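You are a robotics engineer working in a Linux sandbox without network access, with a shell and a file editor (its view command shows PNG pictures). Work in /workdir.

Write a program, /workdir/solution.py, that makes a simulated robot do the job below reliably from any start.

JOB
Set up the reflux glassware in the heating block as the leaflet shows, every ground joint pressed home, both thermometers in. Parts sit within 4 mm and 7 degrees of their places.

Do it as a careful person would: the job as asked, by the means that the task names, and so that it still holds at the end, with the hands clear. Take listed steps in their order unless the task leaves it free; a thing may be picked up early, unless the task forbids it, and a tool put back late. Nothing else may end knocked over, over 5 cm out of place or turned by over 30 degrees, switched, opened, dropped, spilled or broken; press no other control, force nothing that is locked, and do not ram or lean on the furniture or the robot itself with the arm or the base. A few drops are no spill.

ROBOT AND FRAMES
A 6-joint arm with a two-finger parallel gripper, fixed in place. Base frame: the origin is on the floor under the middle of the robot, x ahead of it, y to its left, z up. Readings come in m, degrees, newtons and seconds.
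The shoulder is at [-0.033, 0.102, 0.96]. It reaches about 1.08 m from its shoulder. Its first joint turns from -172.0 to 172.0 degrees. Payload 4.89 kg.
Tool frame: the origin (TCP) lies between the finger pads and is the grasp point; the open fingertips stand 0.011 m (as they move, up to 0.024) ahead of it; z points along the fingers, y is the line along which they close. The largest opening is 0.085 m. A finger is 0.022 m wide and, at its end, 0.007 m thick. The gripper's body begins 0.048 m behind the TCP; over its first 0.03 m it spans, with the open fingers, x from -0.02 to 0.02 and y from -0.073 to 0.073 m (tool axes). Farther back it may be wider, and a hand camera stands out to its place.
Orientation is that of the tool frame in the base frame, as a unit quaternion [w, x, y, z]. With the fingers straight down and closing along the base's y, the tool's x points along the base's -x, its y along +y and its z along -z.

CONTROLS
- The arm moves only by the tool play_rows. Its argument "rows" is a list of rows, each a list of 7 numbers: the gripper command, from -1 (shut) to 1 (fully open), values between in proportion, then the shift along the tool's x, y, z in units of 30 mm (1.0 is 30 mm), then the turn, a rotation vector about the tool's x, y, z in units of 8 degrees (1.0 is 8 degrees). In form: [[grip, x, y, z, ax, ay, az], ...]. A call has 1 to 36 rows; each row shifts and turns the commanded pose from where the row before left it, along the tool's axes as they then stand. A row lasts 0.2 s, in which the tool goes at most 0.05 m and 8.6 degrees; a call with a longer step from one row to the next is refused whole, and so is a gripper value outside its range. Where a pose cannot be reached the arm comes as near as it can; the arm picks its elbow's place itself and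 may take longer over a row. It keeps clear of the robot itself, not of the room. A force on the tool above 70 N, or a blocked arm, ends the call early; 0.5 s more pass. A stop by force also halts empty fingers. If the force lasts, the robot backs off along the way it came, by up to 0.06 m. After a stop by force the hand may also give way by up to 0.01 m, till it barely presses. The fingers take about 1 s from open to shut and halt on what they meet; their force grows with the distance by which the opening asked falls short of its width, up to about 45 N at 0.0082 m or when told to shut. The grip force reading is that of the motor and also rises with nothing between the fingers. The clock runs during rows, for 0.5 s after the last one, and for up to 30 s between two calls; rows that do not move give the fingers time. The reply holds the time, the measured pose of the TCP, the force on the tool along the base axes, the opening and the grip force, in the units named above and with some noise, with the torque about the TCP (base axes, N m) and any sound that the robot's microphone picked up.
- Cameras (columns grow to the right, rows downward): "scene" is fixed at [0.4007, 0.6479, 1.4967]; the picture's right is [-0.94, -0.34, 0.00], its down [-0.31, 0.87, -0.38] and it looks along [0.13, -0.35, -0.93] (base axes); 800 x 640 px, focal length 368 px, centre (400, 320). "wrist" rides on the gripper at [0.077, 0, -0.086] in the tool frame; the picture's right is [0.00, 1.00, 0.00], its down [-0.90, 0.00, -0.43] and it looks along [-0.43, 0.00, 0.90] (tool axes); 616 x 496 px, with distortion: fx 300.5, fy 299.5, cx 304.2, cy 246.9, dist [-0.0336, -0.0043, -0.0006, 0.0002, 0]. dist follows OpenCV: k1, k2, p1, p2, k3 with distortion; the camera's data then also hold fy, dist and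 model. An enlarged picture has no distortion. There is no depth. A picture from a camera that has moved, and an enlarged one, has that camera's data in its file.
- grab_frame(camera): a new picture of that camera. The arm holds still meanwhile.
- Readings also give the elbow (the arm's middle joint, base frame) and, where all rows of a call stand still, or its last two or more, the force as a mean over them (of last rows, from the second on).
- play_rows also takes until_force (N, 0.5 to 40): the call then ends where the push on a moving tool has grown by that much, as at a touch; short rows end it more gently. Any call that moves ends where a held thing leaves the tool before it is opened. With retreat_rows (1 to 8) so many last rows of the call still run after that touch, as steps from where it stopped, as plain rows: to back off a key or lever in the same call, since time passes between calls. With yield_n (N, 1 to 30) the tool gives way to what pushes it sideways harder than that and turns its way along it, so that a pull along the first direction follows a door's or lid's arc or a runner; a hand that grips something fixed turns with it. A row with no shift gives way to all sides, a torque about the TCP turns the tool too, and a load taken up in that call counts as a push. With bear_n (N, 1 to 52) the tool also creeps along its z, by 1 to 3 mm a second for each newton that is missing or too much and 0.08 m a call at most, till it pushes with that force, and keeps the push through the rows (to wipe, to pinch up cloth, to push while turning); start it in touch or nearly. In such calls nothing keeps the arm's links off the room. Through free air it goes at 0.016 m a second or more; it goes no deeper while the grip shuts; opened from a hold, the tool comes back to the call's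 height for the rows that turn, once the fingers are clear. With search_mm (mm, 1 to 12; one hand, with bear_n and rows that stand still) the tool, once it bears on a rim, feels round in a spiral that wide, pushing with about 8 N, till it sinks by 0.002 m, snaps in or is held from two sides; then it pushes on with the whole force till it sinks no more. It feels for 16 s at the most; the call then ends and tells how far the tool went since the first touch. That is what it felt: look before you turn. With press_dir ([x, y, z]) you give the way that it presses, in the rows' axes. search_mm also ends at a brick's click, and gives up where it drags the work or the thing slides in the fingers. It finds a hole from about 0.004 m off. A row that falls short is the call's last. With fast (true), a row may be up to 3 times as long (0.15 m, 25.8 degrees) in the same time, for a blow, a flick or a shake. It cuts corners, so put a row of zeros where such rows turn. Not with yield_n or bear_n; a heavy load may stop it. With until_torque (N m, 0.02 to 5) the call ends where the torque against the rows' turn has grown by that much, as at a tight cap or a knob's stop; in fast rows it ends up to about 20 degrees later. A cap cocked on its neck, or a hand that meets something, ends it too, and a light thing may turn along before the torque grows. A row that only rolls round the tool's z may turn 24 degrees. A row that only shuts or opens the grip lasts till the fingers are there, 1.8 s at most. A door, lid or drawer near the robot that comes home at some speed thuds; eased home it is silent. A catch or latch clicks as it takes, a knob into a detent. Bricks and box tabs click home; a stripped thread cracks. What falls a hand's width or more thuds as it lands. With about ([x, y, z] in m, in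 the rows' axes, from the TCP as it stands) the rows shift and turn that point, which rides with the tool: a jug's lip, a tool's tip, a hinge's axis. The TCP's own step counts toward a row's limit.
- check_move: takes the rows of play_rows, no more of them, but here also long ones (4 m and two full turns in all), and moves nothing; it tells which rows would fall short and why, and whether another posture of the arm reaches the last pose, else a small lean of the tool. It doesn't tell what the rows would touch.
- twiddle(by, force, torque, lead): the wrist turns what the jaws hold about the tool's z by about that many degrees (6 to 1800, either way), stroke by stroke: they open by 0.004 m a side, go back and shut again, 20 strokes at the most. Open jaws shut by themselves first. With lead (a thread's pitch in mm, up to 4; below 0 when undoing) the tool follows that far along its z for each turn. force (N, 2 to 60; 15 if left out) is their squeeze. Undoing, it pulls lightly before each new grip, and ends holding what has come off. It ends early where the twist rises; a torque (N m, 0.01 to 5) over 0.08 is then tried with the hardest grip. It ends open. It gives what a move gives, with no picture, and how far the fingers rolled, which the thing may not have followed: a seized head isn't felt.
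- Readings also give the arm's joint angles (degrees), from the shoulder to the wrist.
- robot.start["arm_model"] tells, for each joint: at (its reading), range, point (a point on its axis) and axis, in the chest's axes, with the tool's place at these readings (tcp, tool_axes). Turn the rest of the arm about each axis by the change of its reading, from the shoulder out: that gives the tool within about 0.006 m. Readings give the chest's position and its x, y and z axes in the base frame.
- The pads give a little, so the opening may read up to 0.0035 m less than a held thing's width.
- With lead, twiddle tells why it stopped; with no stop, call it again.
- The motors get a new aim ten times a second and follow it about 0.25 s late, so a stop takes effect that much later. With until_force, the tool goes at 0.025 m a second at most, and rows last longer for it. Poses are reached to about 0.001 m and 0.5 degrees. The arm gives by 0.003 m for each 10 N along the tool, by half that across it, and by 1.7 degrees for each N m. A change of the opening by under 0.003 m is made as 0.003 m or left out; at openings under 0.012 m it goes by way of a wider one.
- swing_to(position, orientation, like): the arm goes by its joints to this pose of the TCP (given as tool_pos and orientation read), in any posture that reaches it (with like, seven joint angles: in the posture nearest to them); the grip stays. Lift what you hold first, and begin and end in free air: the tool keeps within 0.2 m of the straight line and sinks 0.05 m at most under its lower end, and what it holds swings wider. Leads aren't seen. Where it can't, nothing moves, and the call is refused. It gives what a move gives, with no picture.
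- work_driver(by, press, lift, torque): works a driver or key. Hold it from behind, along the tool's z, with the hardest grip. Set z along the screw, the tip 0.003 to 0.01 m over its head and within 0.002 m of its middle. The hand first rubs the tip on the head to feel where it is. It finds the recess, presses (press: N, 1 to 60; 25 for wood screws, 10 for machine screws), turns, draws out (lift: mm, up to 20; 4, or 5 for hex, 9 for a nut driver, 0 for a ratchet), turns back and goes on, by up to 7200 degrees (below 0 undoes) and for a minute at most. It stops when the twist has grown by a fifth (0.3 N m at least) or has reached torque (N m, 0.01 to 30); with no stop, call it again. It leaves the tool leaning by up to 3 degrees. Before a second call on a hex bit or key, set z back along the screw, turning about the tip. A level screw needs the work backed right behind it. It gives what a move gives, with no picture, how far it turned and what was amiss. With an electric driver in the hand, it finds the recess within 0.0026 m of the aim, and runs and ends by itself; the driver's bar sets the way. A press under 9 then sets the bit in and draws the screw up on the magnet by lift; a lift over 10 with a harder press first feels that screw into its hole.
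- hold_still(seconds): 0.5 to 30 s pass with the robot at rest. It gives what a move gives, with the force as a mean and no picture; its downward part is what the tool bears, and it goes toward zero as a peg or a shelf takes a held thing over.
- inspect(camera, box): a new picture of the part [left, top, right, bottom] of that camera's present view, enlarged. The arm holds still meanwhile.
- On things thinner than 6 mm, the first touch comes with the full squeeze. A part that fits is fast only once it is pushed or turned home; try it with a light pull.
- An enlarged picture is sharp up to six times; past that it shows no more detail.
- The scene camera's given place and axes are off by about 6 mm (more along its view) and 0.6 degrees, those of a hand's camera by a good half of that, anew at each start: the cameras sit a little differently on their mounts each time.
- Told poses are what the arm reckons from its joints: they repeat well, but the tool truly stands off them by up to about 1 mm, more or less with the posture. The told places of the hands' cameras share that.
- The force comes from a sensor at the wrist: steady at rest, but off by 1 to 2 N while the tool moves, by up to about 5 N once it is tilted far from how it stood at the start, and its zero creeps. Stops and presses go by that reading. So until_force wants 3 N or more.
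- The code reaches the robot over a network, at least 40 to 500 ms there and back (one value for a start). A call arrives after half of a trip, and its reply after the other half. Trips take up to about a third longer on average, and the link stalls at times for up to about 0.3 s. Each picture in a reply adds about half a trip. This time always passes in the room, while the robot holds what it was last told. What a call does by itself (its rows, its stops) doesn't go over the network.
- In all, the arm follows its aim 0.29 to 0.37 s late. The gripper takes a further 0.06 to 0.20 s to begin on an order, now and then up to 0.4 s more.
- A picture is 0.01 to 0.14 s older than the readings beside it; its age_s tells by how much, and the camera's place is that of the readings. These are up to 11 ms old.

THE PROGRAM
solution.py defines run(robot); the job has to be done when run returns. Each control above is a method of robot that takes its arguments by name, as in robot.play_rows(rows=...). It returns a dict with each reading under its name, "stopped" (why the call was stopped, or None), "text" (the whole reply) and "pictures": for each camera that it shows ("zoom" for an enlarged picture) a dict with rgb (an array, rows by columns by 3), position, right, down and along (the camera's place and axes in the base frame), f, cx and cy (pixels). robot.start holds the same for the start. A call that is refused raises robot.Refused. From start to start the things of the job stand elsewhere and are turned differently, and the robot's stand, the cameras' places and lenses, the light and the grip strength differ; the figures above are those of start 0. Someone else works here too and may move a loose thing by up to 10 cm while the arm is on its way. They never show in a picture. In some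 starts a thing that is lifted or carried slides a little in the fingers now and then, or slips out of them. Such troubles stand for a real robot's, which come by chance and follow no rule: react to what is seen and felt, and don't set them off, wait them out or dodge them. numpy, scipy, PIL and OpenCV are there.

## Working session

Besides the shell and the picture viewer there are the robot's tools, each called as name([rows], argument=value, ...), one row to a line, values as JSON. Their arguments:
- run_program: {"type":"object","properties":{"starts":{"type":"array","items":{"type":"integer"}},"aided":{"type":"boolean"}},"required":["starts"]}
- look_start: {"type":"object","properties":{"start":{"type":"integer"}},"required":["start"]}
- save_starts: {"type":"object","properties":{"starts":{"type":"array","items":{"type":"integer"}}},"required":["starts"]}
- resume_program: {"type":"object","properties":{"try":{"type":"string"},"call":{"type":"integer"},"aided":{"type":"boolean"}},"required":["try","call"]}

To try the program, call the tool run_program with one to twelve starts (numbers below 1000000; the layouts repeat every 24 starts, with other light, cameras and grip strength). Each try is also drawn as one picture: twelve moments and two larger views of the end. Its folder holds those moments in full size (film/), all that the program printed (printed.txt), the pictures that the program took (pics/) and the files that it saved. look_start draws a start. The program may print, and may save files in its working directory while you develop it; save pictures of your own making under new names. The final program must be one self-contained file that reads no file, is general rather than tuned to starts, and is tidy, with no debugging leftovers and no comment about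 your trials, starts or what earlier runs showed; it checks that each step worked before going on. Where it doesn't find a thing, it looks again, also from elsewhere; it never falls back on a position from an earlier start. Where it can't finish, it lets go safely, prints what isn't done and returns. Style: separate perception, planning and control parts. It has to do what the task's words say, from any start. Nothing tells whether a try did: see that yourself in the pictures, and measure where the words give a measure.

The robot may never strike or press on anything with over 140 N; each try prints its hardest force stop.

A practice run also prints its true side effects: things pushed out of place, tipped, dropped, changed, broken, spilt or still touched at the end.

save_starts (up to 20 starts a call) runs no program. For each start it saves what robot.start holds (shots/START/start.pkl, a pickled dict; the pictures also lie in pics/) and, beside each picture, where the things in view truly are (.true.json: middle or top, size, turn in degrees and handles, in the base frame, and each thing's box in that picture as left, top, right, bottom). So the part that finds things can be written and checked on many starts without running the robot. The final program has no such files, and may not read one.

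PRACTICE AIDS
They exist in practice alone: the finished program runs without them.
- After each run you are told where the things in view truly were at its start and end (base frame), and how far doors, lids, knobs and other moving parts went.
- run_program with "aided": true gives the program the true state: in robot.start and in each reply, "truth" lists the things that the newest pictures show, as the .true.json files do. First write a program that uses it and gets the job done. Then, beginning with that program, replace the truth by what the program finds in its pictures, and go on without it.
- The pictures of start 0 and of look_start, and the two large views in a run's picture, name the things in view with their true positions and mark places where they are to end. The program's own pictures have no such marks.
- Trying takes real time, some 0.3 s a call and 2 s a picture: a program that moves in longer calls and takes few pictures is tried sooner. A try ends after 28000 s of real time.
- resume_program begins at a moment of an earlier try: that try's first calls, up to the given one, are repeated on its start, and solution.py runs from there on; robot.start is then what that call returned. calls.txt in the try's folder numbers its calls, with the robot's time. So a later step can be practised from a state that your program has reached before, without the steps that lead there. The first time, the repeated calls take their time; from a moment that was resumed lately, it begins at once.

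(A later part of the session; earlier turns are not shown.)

View /workdir/v/a.png

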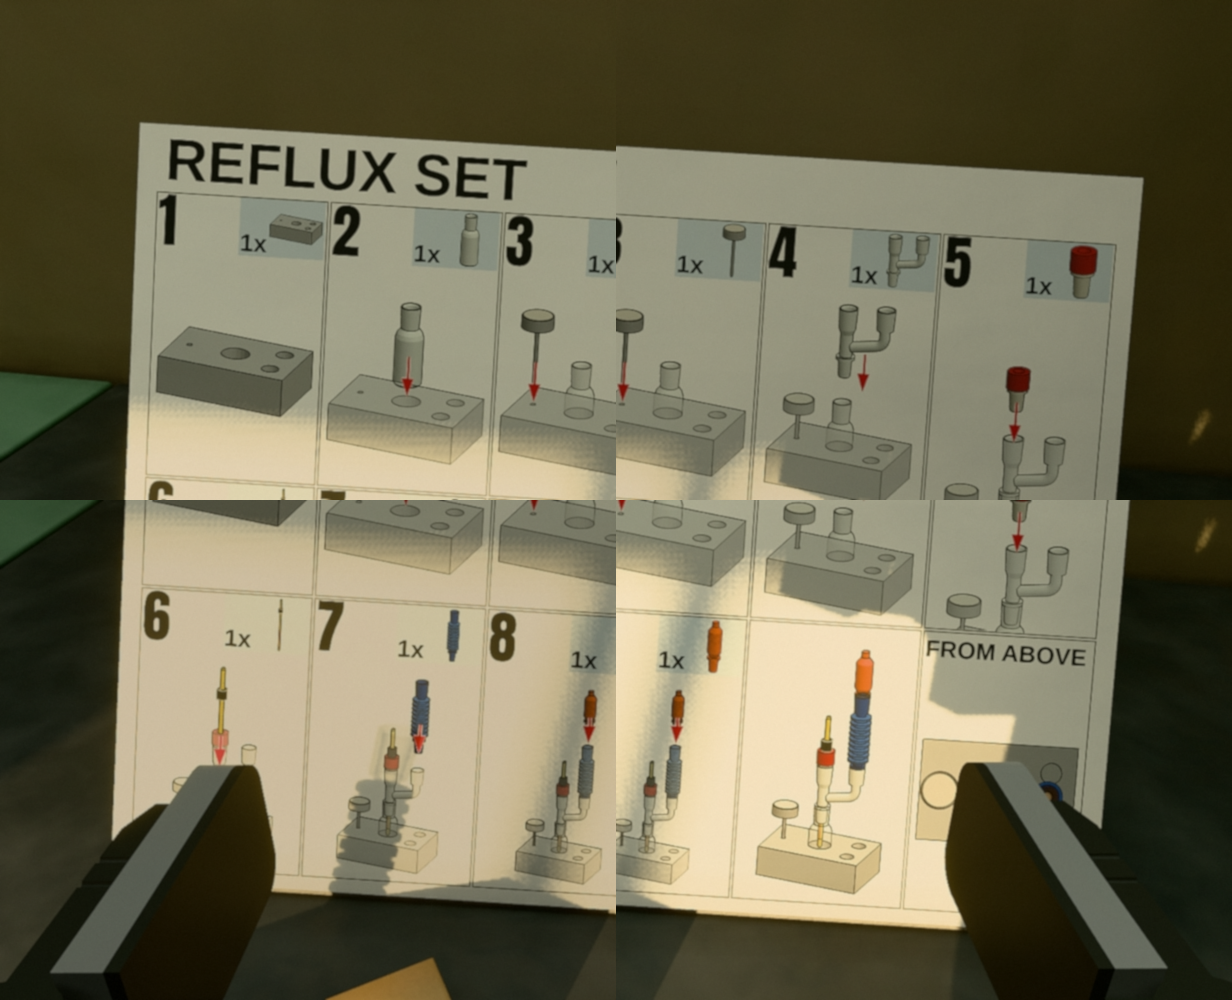

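View /workdir/runs/003_start0/film.png

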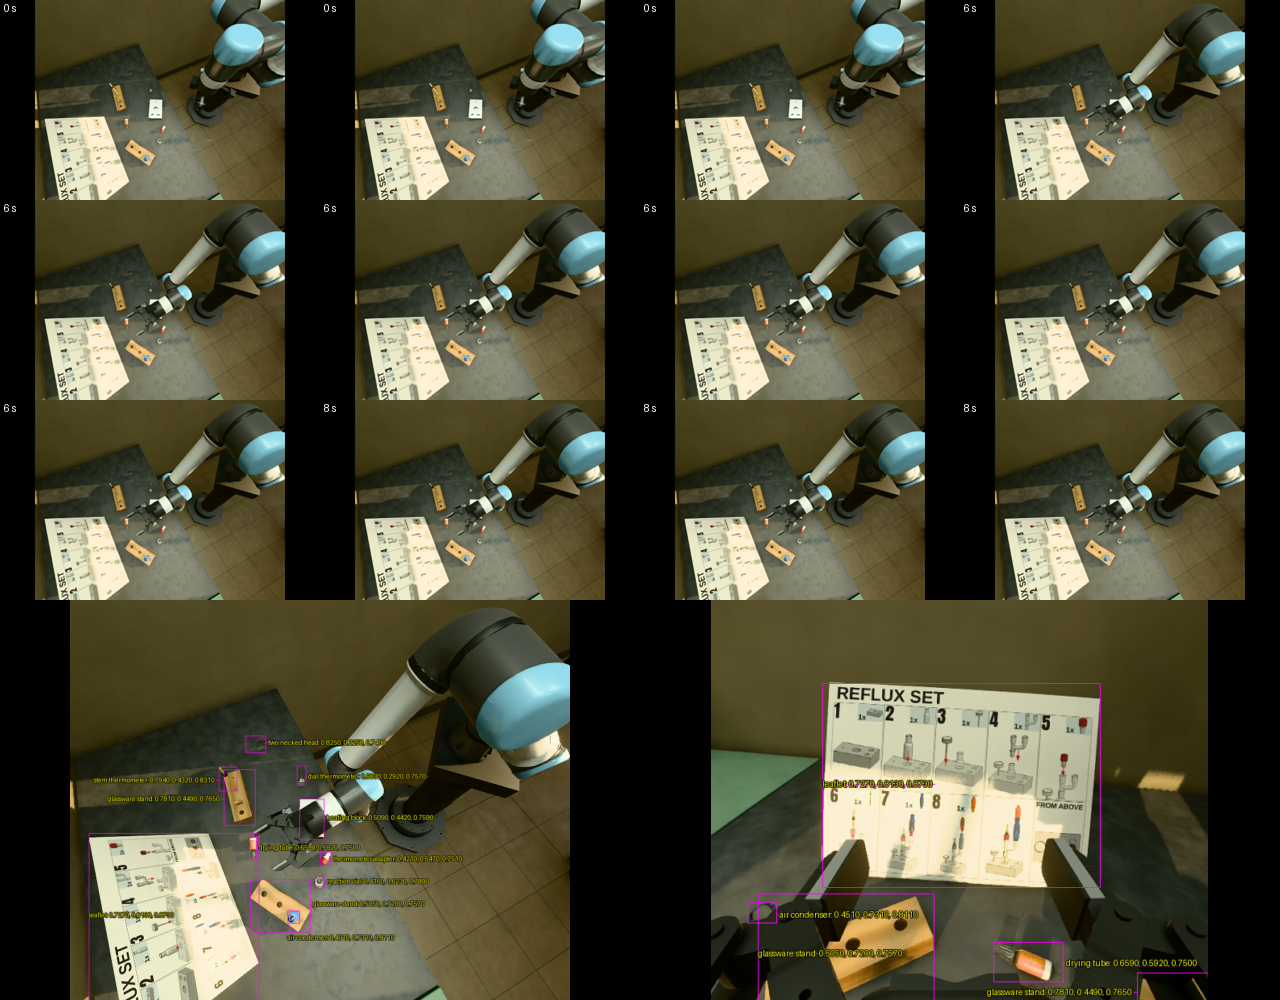

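```bash
cd /workdir; cat > devlib.py <<'EOF'
import numpy as np, pickle, cv2, json
from scipy.spatial.transform import Rotation as Rot
def pose(r):
    w,x,y,z=r['orientation']; return np.array(r['tool_pos'],float), Rot.from_quat([x,y,z,w]).as_matrix()
CAM=np.array([0.077,0,-0.086])
T=np.array([[0,1,0],[-0.9025,0,-0.4305],[-0.4305,0,0.9025]]).T
def tool(az,tilt):
    """fingers point toward azimuth az, tilted from straight down; tilt>0: camera on upper side"""
    a=np.radians(az);t=np.radians(tilt)
    h=np.array([np.cos(a),np.sin(a),0]);u=np.array([0,0,1.])
    z=-u*np.cos(t)+h*np.sin(t); x=u*np.sin(t)+h*np.cos(t)
    return np.c_[x,np.cross(z,x),z]
def move(robot,r,p1,R1,g=1,**kw):
    p,R=pose(r)
    rv=Rot.from_matrix(R.T@R1).as_rotvec()
    n=int(max(np.linalg.norm(p1-p)/0.04,np.degrees(np.linalg.norm(rv))/7.5))+1
    rows=[];Rc=R
    for i in range(n):
        rows.append([g,*(Rc.T@(p1-p)/n/0.03),*(np.degrees(rv)/n/8)])
        Rc=Rc@Rot.from_rotvec(rv/n).as_matrix()
    rows.append([g,0,0,0,0,0,0])
    for i in range(0,len(rows),36):
        r=robot.play_rows(rows=[[float(x) for x in q] for q in rows[i:i+36]],**kw)
    p,R=pose(r)
    print('err',np.round((p-p1)*1000,1),np.round(np.degrees(Rot.from_matrix(R@R1.T).as_rotvec()),2),r['joint angles'],r['stopped'],r['ft_force'])
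    return r
def zoom(robot,r,X,half):
    p,R=pose(r); c=p+R@CAM; v=(R@T).T@(np.array(X)-c)
    u=304+300*v[0]/v[2]; w=247+300*v[1]/v[2]; h=300*half/v[2]
    return robot.inspect(camera='wrist',box=[int(max(0,u-h*1.232)),int(max(0,w-h)),int(min(616,u+h*1.232)),int(min(496,w+h))])
EOF
cat devlib.py > solution.py; cat >> solution.py <<'EOF'
def run(robot):
    r=robot.start
    tr={t['name']:t for t in r['truth']}
    log=[]
    def shot(name,X,az,tilt,d,half,off=0):
        nonlocal r
        R=tool(az,tilt); al=Rot.from_rotvec(R[:,1]*np.radians(off)).apply(R@T[:,2])
        p=np.array(X)-al*d-R@CAM
        p0,R0=pose(r)
        if np.linalg.norm((p-p0)[:2])>0.05:
            r=move(robot,r,np.r_[p0[:2],max(p0[2],0.97)],R0)
            r=move(robot,r,np.r_[p[:2],max(p[2],0.97)],R)
        r=move(robot,r,p,R)
        q=zoom(robot,r,X,half)
        log.append((name,r['tool_pos'],r['orientation'],q['pictures']['zoom'],q.get('truth')))
    for n,h,d in [('heating block',0.075,0.3),('dial thermometer',0.045,0.25),('two-necked head',0.055,0.25),('thermometer adapter',0.03,0.25),('drying tube',0.05,0.25),('reaction vial',0.025,0.25),('air condenser',0.025,0.25)]:
        X=np.array(tr[n]['centre']); 
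        shot(n,X,np.degrees(np.arctan2(X[1],X[0]))+180,25.5,d,h)
    for n,h,d in [('air condenser',0.07,0.3),('reaction vial',0.05,0.3),('heating block',0.06,0.3),('stem thermometer',0.1,0.3)]:
        X=np.array(tr[n]['centre']); 
        shot(n,X,np.degrees(np.arctan2(X[1],X[0]))+180,-25,d,h,off=-15)
    for b in ([0,0,400,320],[400,0,800,320]): pass
    robot.grab_frame(camera='wrist')
    pickle.dump(log,open('log.pkl','wb'))
EOF
```

```text
(no output)
```

run_program(starts=[1], aided=true)

```text
start 1: the program ran to its end; ended at 61 s after 45 calls; force stops 0; side effects: none; picture: runs/004_start1/film.png
truly, at the start (base frame, m): heating block middle [0.606, 0.464, 0.759], turned -136.0 degrees; reaction vial middle [0.317, 0.798, 0.78], turned -55.0 degrees; stem thermometer middle [0.851, 0.407, 0.831], turned -47.0 degrees; dial thermometer middle [0.782, 0.254, 0.75], turned -91.0 degrees; two-necked head middle [0.726, 0.488, 0.749], turned 149.0 degrees; thermometer adapter middle [0.483, 0.628, 0.751], turned -163.0 degrees; air condenser middle [0.453, 0.795, 0.811], turned -38.0 degrees; drying tube middle [0.504, 0.493, 0.75], turned 25.0 degrees
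truly, at the end (base frame, m): heating block middle [0.606, 0.464, 0.759], turned -136.0 degrees; reaction vial middle [0.317, 0.798, 0.78], turned -55.0 degrees; stem thermometer middle [0.851, 0.407, 0.831], turned -47.0 degrees; dial thermometer middle [0.782, 0.254, 0.75], turned -91.0 degrees; two-necked head middle [0.726, 0.488, 0.749], turned 149.0 degrees; thermometer adapter middle [0.483, 0.628, 0.751], turned -163.0 degrees; air condenser middle [0.453, 0.795, 0.811], turned -38.0 degrees; drying tube middle [0.504, 0.493, 0.75], turned 25.0 degrees; glassware stand middle [0.837, 0.424, 0.765], turned -47.0 degrees
.03] [13.7, 71.6, 0.0, 4.7, 52.1, 93.0, -6.7] None [1.2, -0.2, -0.1]
err [ 39.9 -52.   -6.2] [ 0.46 -0.28 -4.62] [42.0, 69.0, 0.0, 4.4, 48.5, 92.3, -5.2] None [1.1, -1.0, 0.5]
err [ 0.1  0.1 -0.8] [-0.27  0.12 -0.08] [46.9, 75.7, 0.0, 1.7, 51.7, 92.4, -5.0] None [1.0, -0.7, 0.6]
err [ -0.6  -1.4 -63. ] [ 0.7  -0.3   0.12] [46.8, 74.1, 0.0, 2.3, 51.5, 92.3, -5.1] None [0.4, -0.4, 0.2]
err [-0.9  0.1  1.1] [ 0.04 -0.02 -0.03] [37.8, 46.1, 0.0, 47.1, 67.9, 92.8, -6.0] None [0.8, -0.9, 0.3]
err [ 0.5 -0.7 -0.2] [-0.08  0.05  0.09] [37.7, 48.3, 0.0, 55.3, 78.2, 92.9, -6.1] None [0.7, -0.8, 0.2]
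err [0.2 0.  0. ] [ 0.15 -0.06 -0.01] [37.7, 46.2, 0.0, 47.1, 68.0, 92.9, -6.1] None [1.0, -0.8, 0.1]
err [  97.5 -154.    -1.6] [ -0.3   -0.25 -11.71] [52.2, 70.2, 0.0, 1.1, 45.8, 92.3, -4.0] None [0.5, -0.7, 0.4]
err [  90.6 -147.3   46.4] [  0.18  -0.14 -11.15] [52.7, 70.1, 0.0, 1.7, 46.6, 91.9, -4.1] None [0.6, -0.9, 0.8]
err [-0.9 -0.6 -0.7] [ 0.15 -0.04 -0.01] [52.8, 70.1, 0.0, 1.1, 46.1, 91.9, -4.1] None [0.6, -0.7, 0.4]
err [ -50.4 -142.9   -0.6] [ 0.33 -0.19 -3.15] [52.8, 70.1, 0.0, 1.1, 46.1, 91.9, -4.1] None [0.6, -0.9, 0.3]
err [ -49.9 -141.7   19.5] [ 0.47 -0.65 -3.14] [52.9, 70.0, 0.0, 1.3, 46.6, 92.1, -3.8] None [0.6, -0.9, 0.4]
err [ 0.   0.  -0.3] [0. 0. 0.] [52.8, 70.0, 0.0, 1.3, 46.6, 92.1, -3.8] None [0.4, -0.8, 0.2]
err [-0.2 -0.5  0.1] [ 0.13  0.41 -0.28] [52.5, 24.3, 0.0, 96.2, 145.2, 86.5, -6.7] None [-0.3, 0.1, -0.7]
err [ 0.9  0.1 -0.7] [0.07 0.03 0.33] [52.5, 30.9, 0.0, 100.4, 156.2, 86.5, -7.3] None [0.1, -0.1, -0.8]
err [-0.3  0.3  0.6] [ 0.08 -0.08 -0.11] [52.5, 24.4, 0.0, 96.2, 145.5, 86.5, -7.3] None [0.0, -0.2, -0.8]
err [-0.6  0.3  0. ] [-0.12 -0.36  0.04] [60.5, 18.7, 0.0, 104.6, 148.1, 87.0, -7.2] None [0.2, -0.4, -0.3]
err [ 0.1 -0.8  0.1] [-0.18  0.17 -0.02] [60.3, 28.9, 0.0, 109.9, 163.3, 86.5, -7.3] None [0.0, 0.2, -0.5]
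err [ 0.1 -0.2  0. ] [0. 0. 0.] [60.3, 18.5, 0.0, 104.6, 147.6, 86.5, -7.3] None [0.0, -0.1, -0.8]
err [ 0.2  0.4 -1.4] [0.18 0.3  0.13] [24.6, 3.3, 0.0, 123.9, 151.5, 84.4, -11.7] None [-0.2, 0.5, -0.4]
err [-0.  -0.4  0.2] [ 0.08 -0.11  0.1 ] [24.6, 20.1, 0.0, 131.0, 175.7, 84.5, -11.7] None [-0.6, -0.4, 0.4]
err [-0.3  1.   0.6] [0. 0. 0.] [24.7, 3.2, 0.0, 123.9, 151.6, 84.6, -11.6] None [-0.8, -0.5, -0.2]
err [ 0.2 -0.7 -0.5] [ 0.06 -0.09 -0.1 ] [15.4, 24.6, 0.0, 96.0, 145.4, 85.8, -9.0] None [-0.5, -0.4, 0.1]
err [0.2 0.1 0.3] [ 0.08 -0.2  -0.11] [15.5, 29.3, 0.0, 99.2, 153.3, 85.8, -9.0] None [0.2, 0.0, 0.7]
```

```bash
cd /workdir; cat > mont.py <<'EOF'
import sys,cv2,numpy as np
def mont(ims,out,cols=3,scale=1.0):
    h=max(i.shape[0] for i in ims); w=max(i.shape[1] for i in ims)
    ims=[cv2.copyMakeBorder(i,0,h-i.shape[0],0,w-i.shape[1],cv2.BORDER_CONSTANT) for i in ims]
    while len(ims)%cols: ims.append(np.zeros_like(ims[0]))
    m=np.vstack([np.hstack(ims[i:i+cols]) for i in range(0,len(ims),cols)])
    if scale!=1: m=cv2.resize(m,None,fx=scale,fy=scale,interpolation=cv2.INTER_AREA)
    cv2.imwrite(out,m)
if __name__=='__main__':
    mont([cv2.imread(f) for f in sys.argv[4:]],sys.argv[1],int(sys.argv[2]),float(sys.argv[3]))
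EOF
ls runs/004_start1 runs/004_start1/pics | tr '\n' ' '; f=(runs/004_start1/pics/*zoom.png); python3 mont.py v/a.png 3 1 ${f[@]:0:6};  python3 mont.py v/b.png 3 1 ${f[@]:6:6} $(ls runs/004_start1/pics/*wrist.png | tail -1)
```

```text
runs/004_start1: calls.txt film film.png log.pkl pics printed.txt solution.py  runs/004_start1/pics: 000_scene.json 000_scene.png 000_wrist.json 000_wrist.png 005_zoom.json 005_zoom.png 010_zoom.json 010_zoom.png 014_zoom.json 014_zoom.png 019_zoom.json 019_zoom.png 024_zoom.json 024_zoom.png 029_zoom.json 029_zoom.png 034_zoom.json 034_zoom.png 039_zoom.json 039_zoom.png 044_zoom.json 044_zoom.png 049_zoom.json 049_zoom.png 054_zoom.json 054_zoom.png 055_wrist.json 055_wrist.png 
```

View /workdir/v/a.png

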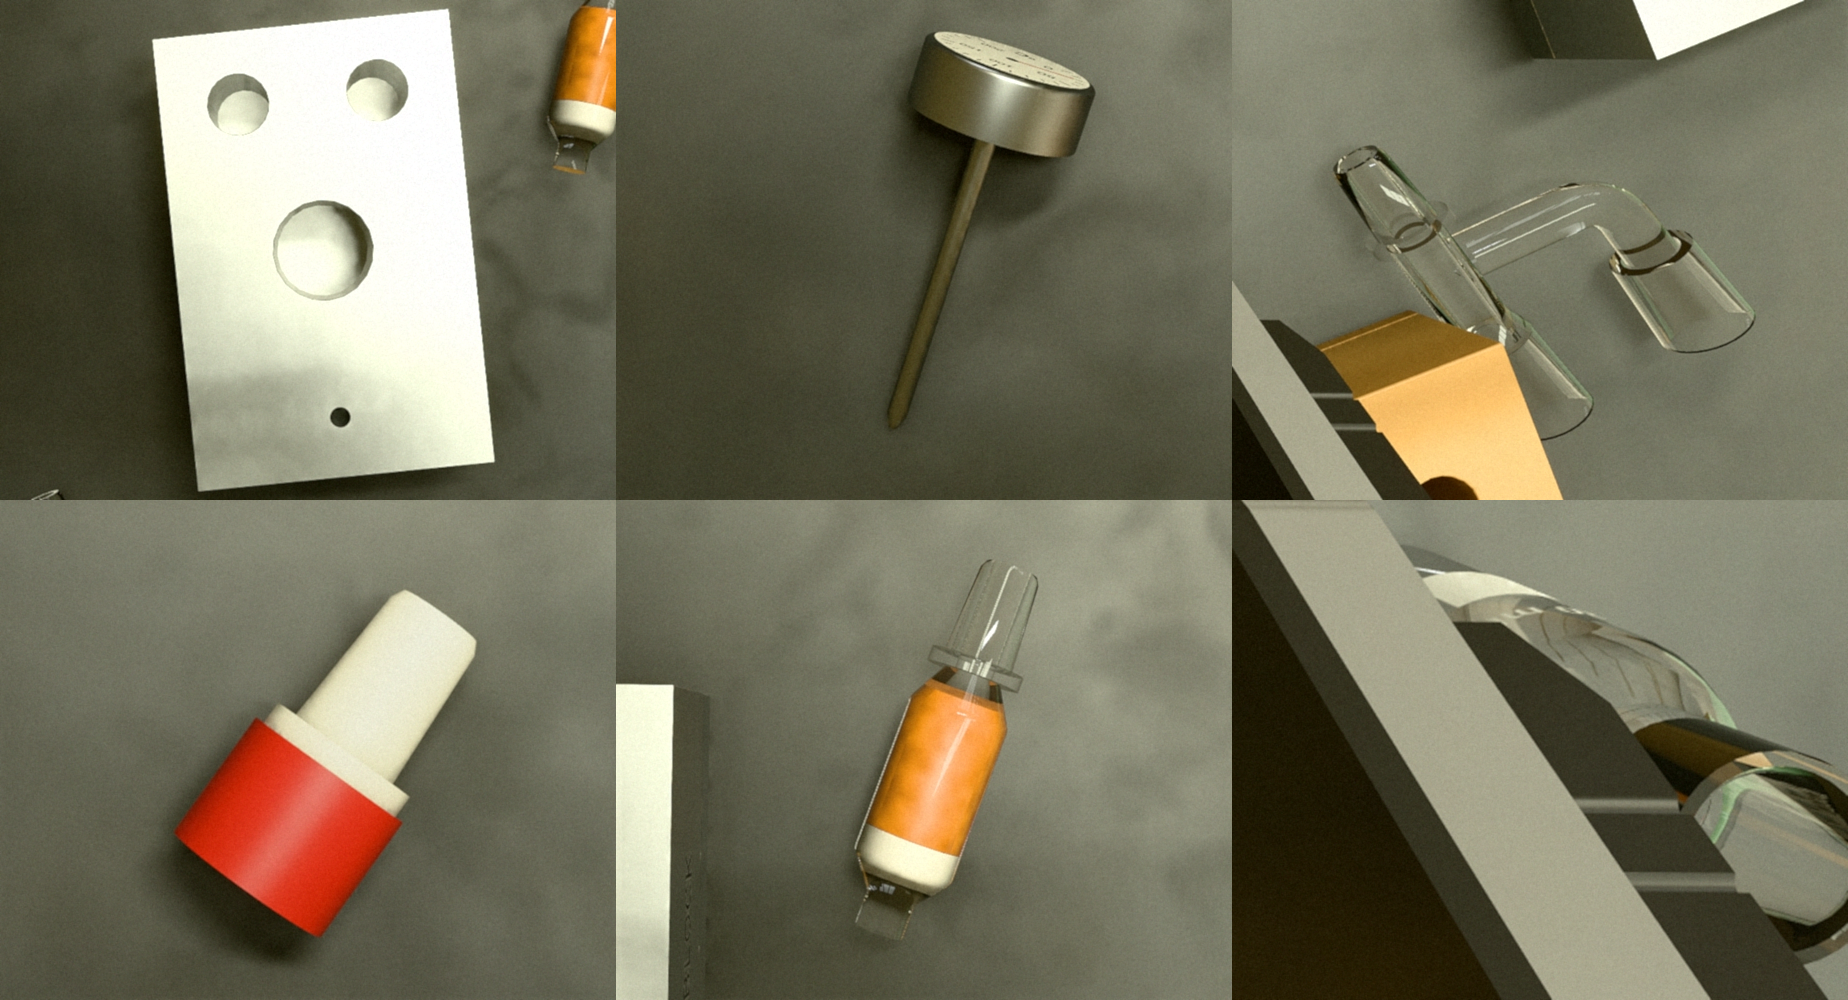

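View /workdir/v/b.png

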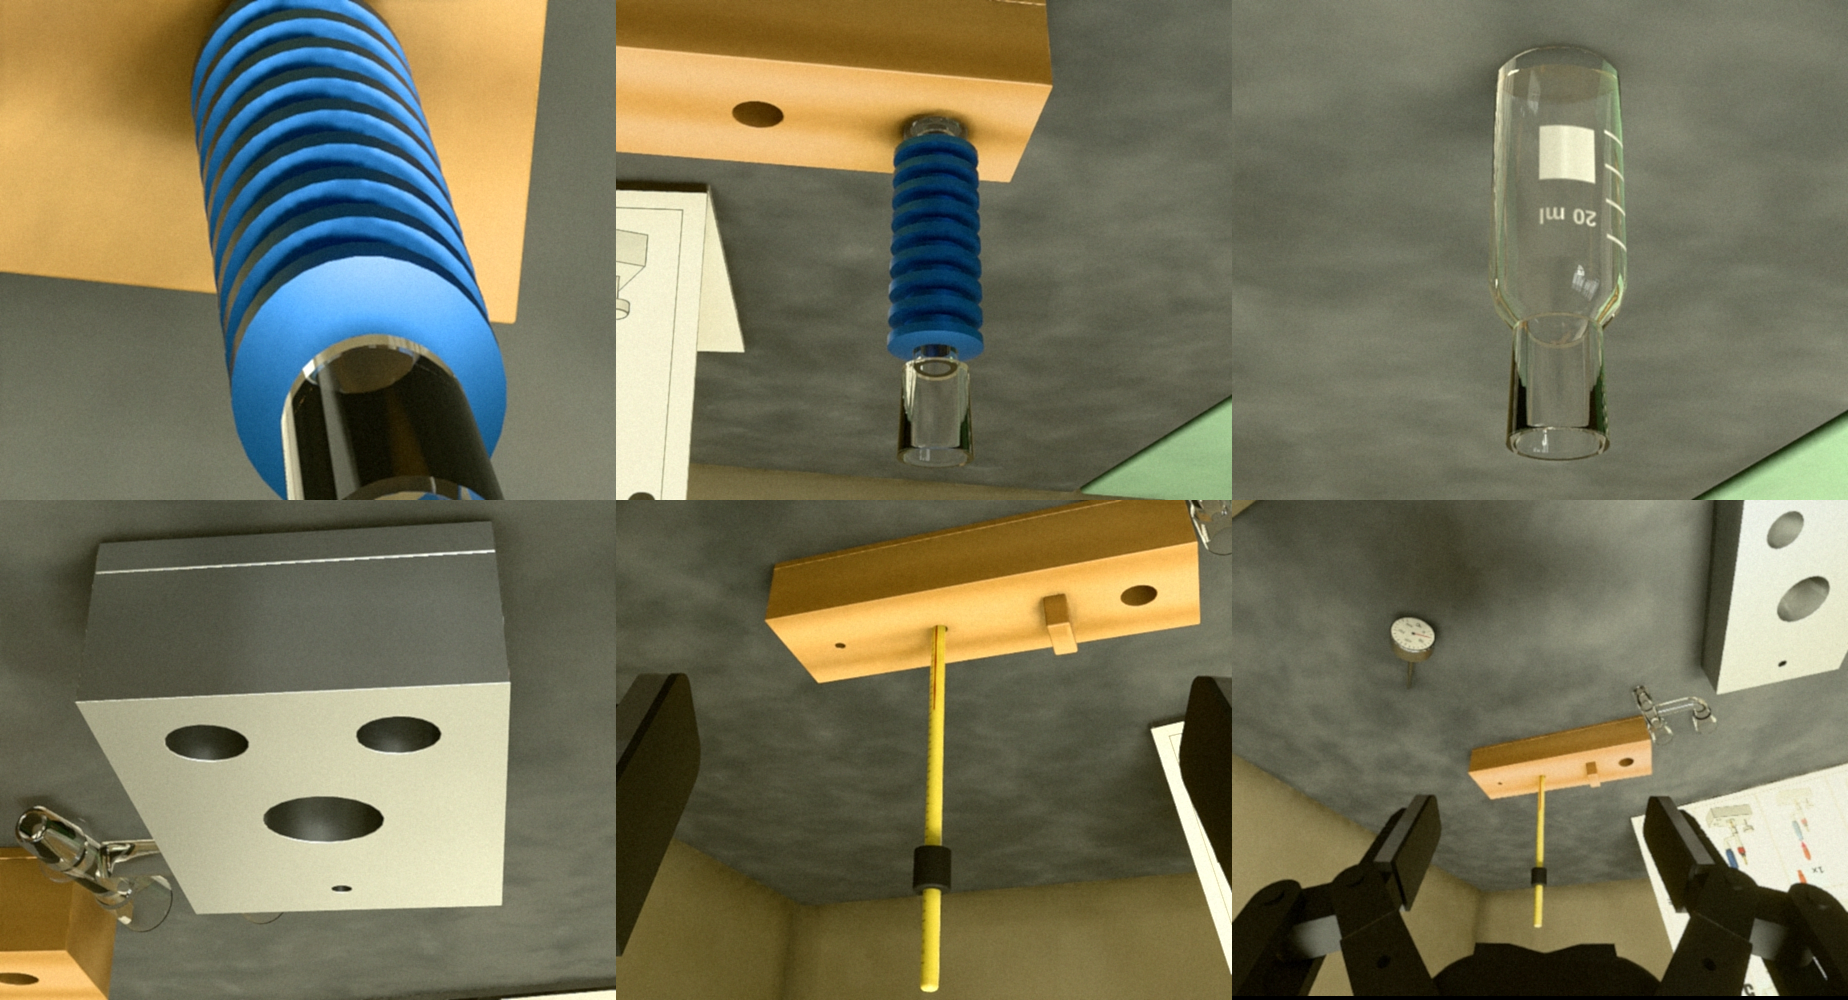

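```bash
cd /workdir; cat >> devlib.py <<'EOF'
BASE=np.array([0.06,0,0.96])
def ik(p,R):
    z=R[:,2]; w3=p-0.242*z-BASE
    rho=np.hypot(w3[0],w3[1]); q1=np.arctan2(w3[1],w3[0])-np.arcsin(0.134/rho)
    e=np.array([np.cos(q1),np.sin(q1),0]);u=np.array([-e[1],e[0],0])
    d=np.cross(z,u); d/=np.linalg.norm(d)
    w2=w3-0.1*d; a,b=w2@e,w2[2]; L=np.hypot(a,b)
    c=(L*L-0.425**2-0.392**2)/(2*0.425*0.392)
    if c>1: return None
    q3=np.arccos(c); q2=np.arctan2(a,b)-np.arctan2(0.392*np.sin(q3),0.425+0.392*c)
    q4=q2+q3+np.arctan2(d[2],d@e)
    q5=np.arccos(z@u)
    q6=np.arctan2(R[:,1]@d,-R[:,0]@d)
    return np.degrees([q1,q2,q3,q4,q5,q6])
def ok(p,R):
    q=ik(p,R)
    return q is not None and q[2]>15 and q[2]<160 and 20<q[4]<160 and abs(q[5])<170 and -60<q[3]<268
EOF
python3 -c "
from devlib import *
for r in [pickle.load(open(f'shots/{s}/start.pkl','rb')) for s in (0,3,4)]+[{'tool_pos':[0.5462, 0.6042, 0.9767],'orientation':[-0.27, 0.666, 0.34, 0.607],'joint angles':[36.7, 47.4, 0.0, 103.1, 233.6, 75.8, 175.2]}]:
    print(np.round(ik(*pose(r)),1),r['joint angles'])
"; python3 -c "import cv2,numpy,scipy;print(cv2.__version__,numpy.__version__,scipy.__version__)"; python3 -c "import matplotlib" ; which gcc
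```

```text
[ 42.6  -1.4 104.7 103.3  90.   42.5] [42.6, -1.4, 0.0, 104.7, 103.3, 90.0, 42.5]
[  2.5   2.1 107.6 109.6  89.8   2.5] [2.5, 2.1, 0.0, 107.6, 109.6, 89.8, 2.5]
[ 79.3  -6.5 110.9 104.4  90.   79.1] [79.3, -6.5, 0.0, 110.8, 104.3, 90.0, 79.2]
[ 36.7  47.5 103.1 233.6  75.8 175.2] [36.7, 47.4, 0.0, 103.1, 233.6, 75.8, 175.2]
4.12.0 2.3.5 1.16.1Traceback (most recent call last):
  File "<string>", line 1, in <module>
    import matplotlib
ModuleNotFoundError: No module named 'matplotlib'
which: no gcc in (/usr/local/sbin:/usr/local/bin:/usr/sbin:/usr/bin:/sbin:/bin)
```

```bash
cd /workdir; cat devlib.py > solution.py; cat >> solution.py <<'EOF'
def go(robot,r,p,R):
    """joint-6 aware move"""
    p0,R0=pose(r); q0=ik(p0,R0); q1=ik(p,R)
    if q0 is not None and abs(q0[5]-q1[5])>120:
        pm=(p+p0)/2; pm[2]=max(p0[2],p[2],0.98)
        a=np.degrees(np.arctan2(pm[1],pm[0]-0.06))+180
        r=move(robot,r,pm,tool(a,0))
    return move(robot,r,p,R)
def run(robot):
    r=robot.start
    tr={t['name']:t for t in r['truth']}
    log=[]
    def plan(X,az,tilt,d,off):
        R=tool(az,tilt); al=Rot.from_rotvec(R[:,1]*np.radians(off)).apply(R@T[:,2])
        return np.array(X)-al*d-R@CAM,R
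    def shot(name,X,p,R,half):
        nonlocal r
        p0,R0=pose(r)
        if min(p0[2],p[2])<0.96:
            r=move(robot,r,np.r_[p0[:2],max(p0[2],0.97)],R0)
            r=go(robot,r,np.r_[p[:2],max(p[2],0.97)],R)
        r=go(robot,r,p,R)
        q=zoom(robot,r,X,half)
        log.append((name,r['tool_pos'],r['orientation'],q['pictures']['zoom'],q.get('truth')))
        for t in q.get('truth') or []: tr[t['name']]=t
    def best(X,azs,tilts,d,off):
        for t in tilts:
            for az in azs:
                p,R=plan(X,az,t,d,off)
                if ok(p,R) and ok(np.r_[p[:2],max(p[2],0.97)],R): return p,R
    for s,d in [(-0.45,0.68),(-0.45,0.92),(-0.15,0.92),(-0.15,0.68),(0.15,0.68),(0.15,0.92),(0.42,0.92),(0.42,0.68)]:
        X=np.array([(d-s)/2**.5,(d+s)/2**.5,0.74])
        shot('survey',X,*best(X,[225],range(15,-40,-5),0.44,12),0.16)
    X=np.array(tr['heating block']['centre'])+[0,0,0.019]; a=np.degrees(np.arctan2(X[1],X[0]-0.06))+180
    for daz,tilts,d,off in [(0,range(10,-40,-5),0.3,12),(100,range(10,-40,-5),0.24,12),(-100,range(10,-40,-5),0.24,12),(0,[-35,-25],0.26,5),(150,[40,30,20],0.3,5),(-60,[-30,-20,-10],0.26,5)]:
        b=best(X,[a+daz,a+daz*0.8],tilts,d,off)
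        if b: shot('calib',X,*b,0.085)
    for n,h in [('dial thermometer',0.05),('two-necked head',0.06),('thermometer adapter',0.04),('drying tube',0.055),('reaction vial',0.05),('air condenser',0.06),('stem thermometer',0.07)]:
        if n not in tr: continue
        X=np.array(tr[n]['centre']); a=np.degrees(np.arctan2(X[1],X[0]-0.06))+180
        up=tr[n]['tilt']<20
        d=0.28 if up else 0.25
        b=best(X,[a],range(10,-40,-5),d,12)
        if b: shot(n,X,*b,h)
        b=best(X,[a+60,a-60,a+30,a],[-20,-30],d,5)
        if b: shot(n,X,*b,h)
    pickle.dump((log,tr),open('log.pkl','wb'))
EOF
sed -i "s/^    print('err'/    if r['stopped'] or np.linalg.norm(p-p1)>0.003: print('err'/" solution.py
```

```text
(no output)
```

run_program(starts=[0,3], aided=true)

```text
start 0: the program ran to its end; ended at 149 s after 91 calls; force stops 0; side effects: none; picture: runs/005_start0/film.png
truly, at the start (base frame, m): heating block middle [0.509, 0.442, 0.759], turned 108.0 degrees; reaction vial middle [0.416, 0.623, 0.78], turned -129.0 degrees; stem thermometer middle [0.794, 0.432, 0.831], turned -50.0 degrees; dial thermometer middle [0.603, 0.292, 0.757], turned -163.0 degrees; two-necked head middle [0.825, 0.225, 0.749], turned -57.0 degrees; thermometer adapter middle [0.421, 0.547, 0.751], turned -104.0 degrees; air condenser middle [0.451, 0.731, 0.811], turned -11.0 degrees; drying tube middle [0.659, 0.592, 0.75], turned -61.0 degrees
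truly, at the end (base frame, m): heating block middle [0.509, 0.442, 0.759], turned 108.0 degrees; reaction vial middle [0.416, 0.623, 0.78], turned -129.0 degrees; stem thermometer middle [0.794, 0.432, 0.831], turned -50.0 degrees; dial thermometer middle [0.603, 0.292, 0.757], turned -163.0 degrees; two-necked head middle [0.825, 0.225, 0.749], turned -57.0 degrees; thermometer adapter middle [0.421, 0.547, 0.751], turned -104.0 degrees; air condenser middle [0.451, 0.731, 0.811], turned -11.0 degrees; drying tube middle [0.659, 0.592, 0.75], turned -61.0 degrees; glassware stand middle [0.781, 0.449, 0.765], turned -50.0 degrees

start 3: the program ran to its end; ended at 150 s after 91 calls; force stops 0; side effects: none; picture: runs/005_start3/film.png
truly, at the start (base frame, m): heating block middle [0.467, 0.508, 0.759], turned 12.0 degrees; reaction vial middle [0.614, 0.288, 0.78], turned -63.0 degrees; stem thermometer middle [0.861, 0.387, 0.831], turned -56.0 degrees; dial thermometer middle [0.838, 0.195, 0.75], turned -53.0 degrees; two-necked head middle [0.701, 0.23, 0.749], turned -162.0 degrees; thermometer adapter middle [0.539, 0.414, 0.751], turned 68.0 degrees; air condenser middle [0.447, 0.78, 0.811], turned -58.0 degrees; drying tube middle [0.736, 0.537, 0.75], turned -126.0 degrees
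truly, at the end (base frame, m): heating block middle [0.467, 0.508, 0.759], turned 12.0 degrees; reaction vial middle [0.614, 0.288, 0.78], turned -63.0 degrees; stem thermometer middle [0.861, 0.387, 0.831], turned -56.0 degrees; dial thermometer middle [0.838, 0.195, 0.75], turned -53.0 degrees; two-necked head middle [0.701, 0.23, 0.749], turned -162.0 degrees; thermometer adapter middle [0.539, 0.414, 0.751], turned 68.0 degrees; air condenser middle [0.447, 0.78, 0.811], turned -58.0 degrees; drying tube middle [0.736, 0.537, 0.75], turned -126.0 degrees; glassware stand middle [0.85, 0.405, 0.765], turned -56.0 degrees
```

run_program(starts=[1,2,4,5,6,7,8,9,10,11], aided=true)

```text
start 1: the program ran to its end; ended at 151 s after 91 calls; force stops 0; side effects: none; picture: runs/006_start1/film.png
truly, at the start (base frame, m): heating block middle [0.606, 0.464, 0.759], turned -136.0 degrees; reaction vial middle [0.317, 0.798, 0.78], turned -55.0 degrees; stem thermometer middle [0.851, 0.407, 0.831], turned -47.0 degrees; dial thermometer middle [0.782, 0.254, 0.75], turned -91.0 degrees; two-necked head middle [0.726, 0.488, 0.749], turned 149.0 degrees; thermometer adapter middle [0.483, 0.628, 0.751], turned -163.0 degrees; air condenser middle [0.453, 0.795, 0.811], turned -38.0 degrees; drying tube middle [0.504, 0.493, 0.75], turned 25.0 degrees
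truly, at the end (base frame, m): heating block middle [0.606, 0.464, 0.759], turned -136.0 degrees; reaction vial middle [0.317, 0.798, 0.78], turned -55.0 degrees; stem thermometer middle [0.851, 0.407, 0.831], turned -47.0 degrees; dial thermometer middle [0.782, 0.254, 0.75], turned -91.0 degrees; two-necked head middle [0.726, 0.488, 0.749], turned 149.0 degrees; thermometer adapter middle [0.483, 0.628, 0.751], turned -163.0 degrees; air condenser middle [0.453, 0.795, 0.811], turned -38.0 degrees; drying tube middle [0.504, 0.493, 0.75], turned 25.0 degrees; glassware stand middle [0.837, 0.424, 0.765], turned -47.0 degrees

start 2: the program ran to its end; ended at 157 s after 91 calls; force stops 0; side effects: none; picture: runs/006_start2/film.png
truly, at the start (base frame, m): heating block middle [0.751, 0.187, 0.759], turned -80.0 degrees; reaction vial middle [0.616, 0.479, 0.78], turned -7.0 degrees; stem thermometer middle [0.815, 0.329, 0.831], turned -31.0 degrees; dial thermometer middle [0.93, 0.248, 0.757], turned 164.0 degrees; two-necked head middle [0.52, 0.468, 0.749], turned 36.0 degrees; thermometer adapter middle [0.432, 0.421, 0.751], turned -44.0 degrees; air condenser middle [0.512, 0.761, 0.811], turned -62.0 degrees; drying tube middle [0.397, 0.647, 0.75], turned -150.0 degrees
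truly, at the end (base frame, m): heating block middle [0.751, 0.187, 0.759], turned -80.0 degrees; reaction vial middle [0.616, 0.479, 0.78], turned -7.0 degrees; stem thermometer middle [0.815, 0.329, 0.831], turned -31.0 degrees; dial thermometer middle [0.93, 0.248, 0.757], turned 164.0 degrees; two-necked head middle [0.52, 0.468, 0.749], turned 36.0 degrees; thermometer adapter middle [0.432, 0.421, 0.751], turned -44.0 degrees; air condenser middle [0.512, 0.761, 0.811], turned -62.0 degrees; drying tube middle [0.397, 0.647, 0.75], turned -150.0 degrees; glassware stand middle [0.797, 0.341, 0.765], turned -31.0 degrees

start 4: the program ran to its end; ended at 160 s after 91 calls; force stops 0; side effects: none; picture: runs/006_start4/film.png
truly, at the start (base frame, m): heating block middle [0.62, 0.619, 0.759], turned 15.0 degrees; reaction vial middle [0.412, 0.667, 0.78], turned 71.0 degrees; stem thermometer middle [0.661, 0.299, 0.831], turned -75.0 degrees; dial thermometer middle [0.717, 0.573, 0.75], turned 63.0 degrees; two-necked head middle [0.498, 0.404, 0.749], turned 55.0 degrees; thermometer adapter middle [0.368, 0.862, 0.751], turned -31.0 degrees; air condenser middle [0.456, 0.824, 0.811], turned -53.0 degrees; drying tube middle [0.512, 0.534, 0.75], turned -128.0 degrees
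truly, at the end (base frame, m): heating block middle [0.62, 0.619, 0.759], turned 15.0 degrees; reaction vial middle [0.412, 0.667, 0.78], turned 71.0 degrees; stem thermometer middle [0.661, 0.299, 0.831], turned -75.0 degrees; dial thermometer middle [0.717, 0.573, 0.75], turned 63.0 degrees; two-necked head middle [0.498, 0.404, 0.749], turned 55.0 degrees; thermometer adapter middle [0.368, 0.862, 0.751], turned -31.0 degrees; air condenser middle [0.456, 0.824, 0.811], turned -53.0 degrees; drying tube middle [0.512, 0.534, 0.75], turned -128.0 degrees; glassware stand middle [0.657, 0.32, 0.765], turned -75.0 degrees

start 5: the program ran to its end; ended at 139 s after 91 calls; force stops 0; side effects: none; picture: runs/006_start5/film.png
truly, at the start (base frame, m): heating block middle [0.632, 0.429, 0.759], turned 37.0 degrees; reaction vial middle [0.577, 0.293, 0.78], turned 29.0 degrees; stem thermometer middle [0.899, 0.207, 0.831], turned -39.0 degrees; dial thermometer middle [0.745, 0.332, 0.757], turned 137.0 degrees; two-necked head middle [0.687, 0.25, 0.749], turned -157.0 degrees; thermometer adapter middle [0.492, 0.405, 0.751], turned -93.0 degrees; air condenser middle [0.533, 0.649, 0.811], turned -67.0 degrees; drying tube middle [0.737, 0.389, 0.75], turned -148.0 degrees
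truly, at the end (base frame, m): heating block middle [0.632, 0.429, 0.759], turned 37.0 degrees; reaction vial middle [0.577, 0.293, 0.78], turned 29.0 degrees; stem thermometer middle [0.899, 0.207, 0.831], turned -39.0 degrees; dial thermometer middle [0.745, 0.332, 0.757], turned 137.0 degrees; two-necked head middle [0.687, 0.25, 0.749], turned -157.0 degrees; thermometer adapter middle [0.492, 0.405, 0.751], turned -93.0 degrees; air condenser middle [0.533, 0.649, 0.811], turned -67.0 degrees; drying tube middle [0.737, 0.389, 0.75], turned -148.0 degrees; glassware stand middle [0.883, 0.222, 0.765], turned -39.0 degrees

start 6: the program ran to its end; ended at 151 s after 91 calls; force stops 0; side effects: none; picture: runs/006_start6/film.png
truly, at the start (base frame, m): heating block middle [0.639, 0.394, 0.759], turned 173.0 degrees; reaction vial middle [0.474, 0.574, 0.78], turned 112.0 degrees; stem thermometer middle [0.815, 0.219, 0.831], turned -46.0 degrees; dial thermometer middle [0.958, 0.299, 0.75], turned -167.0 degrees; two-necked head middle [0.69, 0.605, 0.749], turned 106.0 degrees; thermometer adapter middle [0.615, 0.707, 0.751], turned -83.0 degrees; air condenser middle [0.496, 0.657, 0.811], turned -35.0 degrees; drying tube middle [0.443, 0.479, 0.75], turned -21.0 degrees; glassware stand middle [0.801, 0.235, 0.765], turned -46.0 degrees
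truly, at the end (base frame, m): heating block middle [0.639, 0.394, 0.759], turned 173.0 degrees; reaction vial middle [0.474, 0.574, 0.78], turned 112.0 degrees; stem thermometer middle [0.815, 0.219, 0.831], turned -46.0 degrees; dial thermometer middle [0.958, 0.299, 0.75], turned -167.0 degrees; two-necked head middle [0.69, 0.605, 0.749], turned 106.0 degrees; thermometer adapter middle [0.615, 0.707, 0.751], turned -83.0 degrees; air condenser middle [0.496, 0.657, 0.811], turned -35.0 degrees; drying tube middle [0.443, 0.479, 0.75], turned -21.0 degrees; glassware stand middle [0.801, 0.235, 0.765], turned -46.0 degrees

start 7: the program ran to its end; ended at 131 s after 91 calls; force stops 0; side effects: none; picture: runs/006_start7/film.png
truly, at the start (base frame, m): heating block middle [0.732, 0.527, 0.759], turned 97.0 degrees; reaction vial middle [0.627, 0.628, 0.78], turned 24.0 degrees; stem thermometer middle [0.871, 0.313, 0.831], turned -66.0 degrees; dial thermometer middle [0.679, 0.323, 0.75], turned -44.0 degrees; two-necked head middle [0.659, 0.395, 0.749], turned -51.0 degrees; thermometer adapter middle [0.549, 0.607, 0.751], turned 112.0 degrees; air condenser middle [0.467, 0.738, 0.811], turned -41.0 degrees; drying tube middle [0.502, 0.574, 0.75], turned -61.0 degrees; glassware stand middle [0.508, 0.702, 0.757], turned -41.0 degrees
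truly, at the end (base frame, m): heating block middle [0.732, 0.527, 0.759], turned 97.0 degrees; reaction vial middle [0.627, 0.628, 0.78], turned 24.0 degrees; stem thermometer middle [0.871, 0.313, 0.831], turned -66.0 degrees; dial thermometer middle [0.679, 0.323, 0.75], turned -44.0 degrees; two-necked head middle [0.659, 0.395, 0.749], turned -51.0 degrees; thermometer adapter middle [0.549, 0.607, 0.751], turned 112.0 degrees; air condenser middle [0.467, 0.738, 0.811], turned -41.0 degrees; drying tube middle [0.502, 0.574, 0.75], turned -61.0 degrees; glassware stand middle [0.863, 0.333, 0.765], turned -66.0 degrees; leaflet middle [0.981, 0.63, 0.873], turned -49.0 degrees

start 8: the program ran to its end; ended at 133 s after 91 calls; force stops 0; side effects: none; picture: runs/006_start8/film.png
truly, at the start (base frame, m): heating block middle [0.51, 0.455, 0.759], turned -11.0 degrees; reaction vial middle [0.389, 0.539, 0.78], turned 164.0 degrees; stem thermometer middle [0.825, 0.267, 0.831], turned -30.0 degrees; dial thermometer middle [0.791, 0.49, 0.757], turned 170.0 degrees; two-necked head middle [0.597, 0.283, 0.749], turned -126.0 degrees; thermometer adapter middle [0.567, 0.551, 0.751], turned -126.0 degrees; air condenser middle [0.533, 0.747, 0.811], turned -61.0 degrees; drying tube middle [0.578, 0.37, 0.75], turned -29.0 degrees; glassware stand middle [0.807, 0.279, 0.765], turned -30.0 degrees
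truly, at the end (base frame, m): heating block middle [0.51, 0.455, 0.759], turned -11.0 degrees; reaction vial middle [0.389, 0.539, 0.78], turned 164.0 degrees; stem thermometer middle [0.825, 0.267, 0.831], turned -30.0 degrees; dial thermometer middle [0.791, 0.49, 0.757], turned 170.0 degrees; two-necked head middle [0.597, 0.283, 0.749], turned -126.0 degrees; thermometer adapter middle [0.567, 0.551, 0.751], turned -126.0 degrees; air condenser middle [0.533, 0.747, 0.811], turned -61.0 degrees; drying tube middle [0.578, 0.37, 0.75], turned -29.0 degrees; glassware stand middle [0.807, 0.279, 0.765], turned -30.0 degrees

start 9: the program ran to its end; ended at 158 s after 91 calls; force stops 0; side effects: none; picture: runs/006_start9/film.png
truly, at the start (base frame, m): heating block middle [0.564, 0.602, 0.759], turned 163.0 degrees; reaction vial middle [0.58, 0.737, 0.78], turned -98.0 degrees; stem thermometer middle [0.703, 0.423, 0.831], turned -6.0 degrees; dial thermometer middle [0.794, 0.437, 0.757], turned 178.0 degrees; two-necked head middle [0.728, 0.359, 0.749], turned 76.0 degrees; thermometer adapter middle [0.685, 0.655, 0.751], turned 161.0 degrees; air condenser middle [0.363, 0.75, 0.811], turned -39.0 degrees; drying tube middle [0.285, 0.811, 0.75], turned -76.0 degrees
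truly, at the end (base frame, m): heating block middle [0.564, 0.602, 0.759], turned 163.0 degrees; reaction vial middle [0.58, 0.737, 0.78], turned -98.0 degrees; stem thermometer middle [0.703, 0.423, 0.831], turned -6.0 degrees; dial thermometer middle [0.794, 0.437, 0.757], turned 178.0 degrees; two-necked head middle [0.728, 0.359, 0.749], turned 76.0 degrees; thermometer adapter middle [0.685, 0.655, 0.751], turned 161.0 degrees; air condenser middle [0.363, 0.75, 0.811], turned -39.0 degrees; drying tube middle [0.285, 0.811, 0.75], turned -76.0 degrees; glassware stand middle [0.681, 0.426, 0.765], turned -6.0 degrees

start 10: the program ran to its end; ended at 147 s after 91 calls; force stops 0; side effects: none; picture: runs/006_start10/film.png
truly, at the start (base frame, m): heating block middle [0.558, 0.432, 0.759], turned 45.0 degrees; reaction vial middle [0.67, 0.63, 0.78], turned 85.0 degrees; stem thermometer middle [0.822, 0.387, 0.831], turned -48.0 degrees; dial thermometer middle [0.663, 0.528, 0.75], turned 29.0 degrees; two-necked head middle [0.775, 0.299, 0.749], turned 146.0 degrees; thermometer adapter middle [0.733, 0.594, 0.751], turned 150.0 degrees; air condenser middle [0.459, 0.674, 0.811], turned -34.0 degrees; drying tube middle [0.451, 0.531, 0.75], turned 27.0 degrees; glassware stand middle [0.504, 0.643, 0.757], turned -34.0 degrees
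truly, at the end (base frame, m): heating block middle [0.558, 0.432, 0.759], turned 45.0 degrees; reaction vial middle [0.67, 0.63, 0.78], turned 85.0 degrees; stem thermometer middle [0.822, 0.387, 0.831], turned -48.0 degrees; dial thermometer middle [0.663, 0.528, 0.75], turned 29.0 degrees; two-necked head middle [0.775, 0.299, 0.749], turned 146.0 degrees; thermometer adapter middle [0.733, 0.594, 0.751], turned 150.0 degrees; air condenser middle [0.459, 0.674, 0.811], turned -34.0 degrees; drying tube middle [0.451, 0.531, 0.75], turned 27.0 degrees; glassware stand middle [0.808, 0.404, 0.765], turned -48.0 degrees

start 11: the program ran to its end; ended at 168 s after 91 calls; force stops 0; side effects: none; picture: runs/006_start11/film.png
truly, at the start (base frame, m): heating block middle [0.553, 0.439, 0.759], turned 115.0 degrees; reaction vial middle [0.598, 0.735, 0.78], turned -98.0 degrees; stem thermometer middle [0.95, 0.289, 0.831], turned -43.0 degrees; dial thermometer middle [0.724, 0.347, 0.757], turned -162.0 degrees; two-necked head middle [0.587, 0.327, 0.749], turned -31.0 degrees; thermometer adapter middle [0.813, 0.411, 0.751], turned -13.0 degrees; air condenser middle [0.455, 0.688, 0.811], turned -61.0 degrees; drying tube middle [0.678, 0.48, 0.75], turned 3.0 degrees
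truly, at the end (base frame, m): heating block middle [0.553, 0.439, 0.759], turned 115.0 degrees; reaction vial middle [0.598, 0.735, 0.78], turned -98.0 degrees; stem thermometer middle [0.95, 0.289, 0.831], turned -43.0 degrees; dial thermometer middle [0.724, 0.347, 0.757], turned -162.0 degrees; two-necked head middle [0.587, 0.327, 0.749], turned -31.0 degrees; thermometer adapter middle [0.813, 0.411, 0.751], turned -13.0 degrees; air condenser middle [0.455, 0.688, 0.811], turned -61.0 degrees; drying tube middle [0.678, 0.48, 0.75], turned 3.0 degrees; glassware stand middle [0.935, 0.305, 0.765], turned -43.0 degrees; leaflet middle [0.904, 0.57, 0.873], turned -49.0 degrees
```

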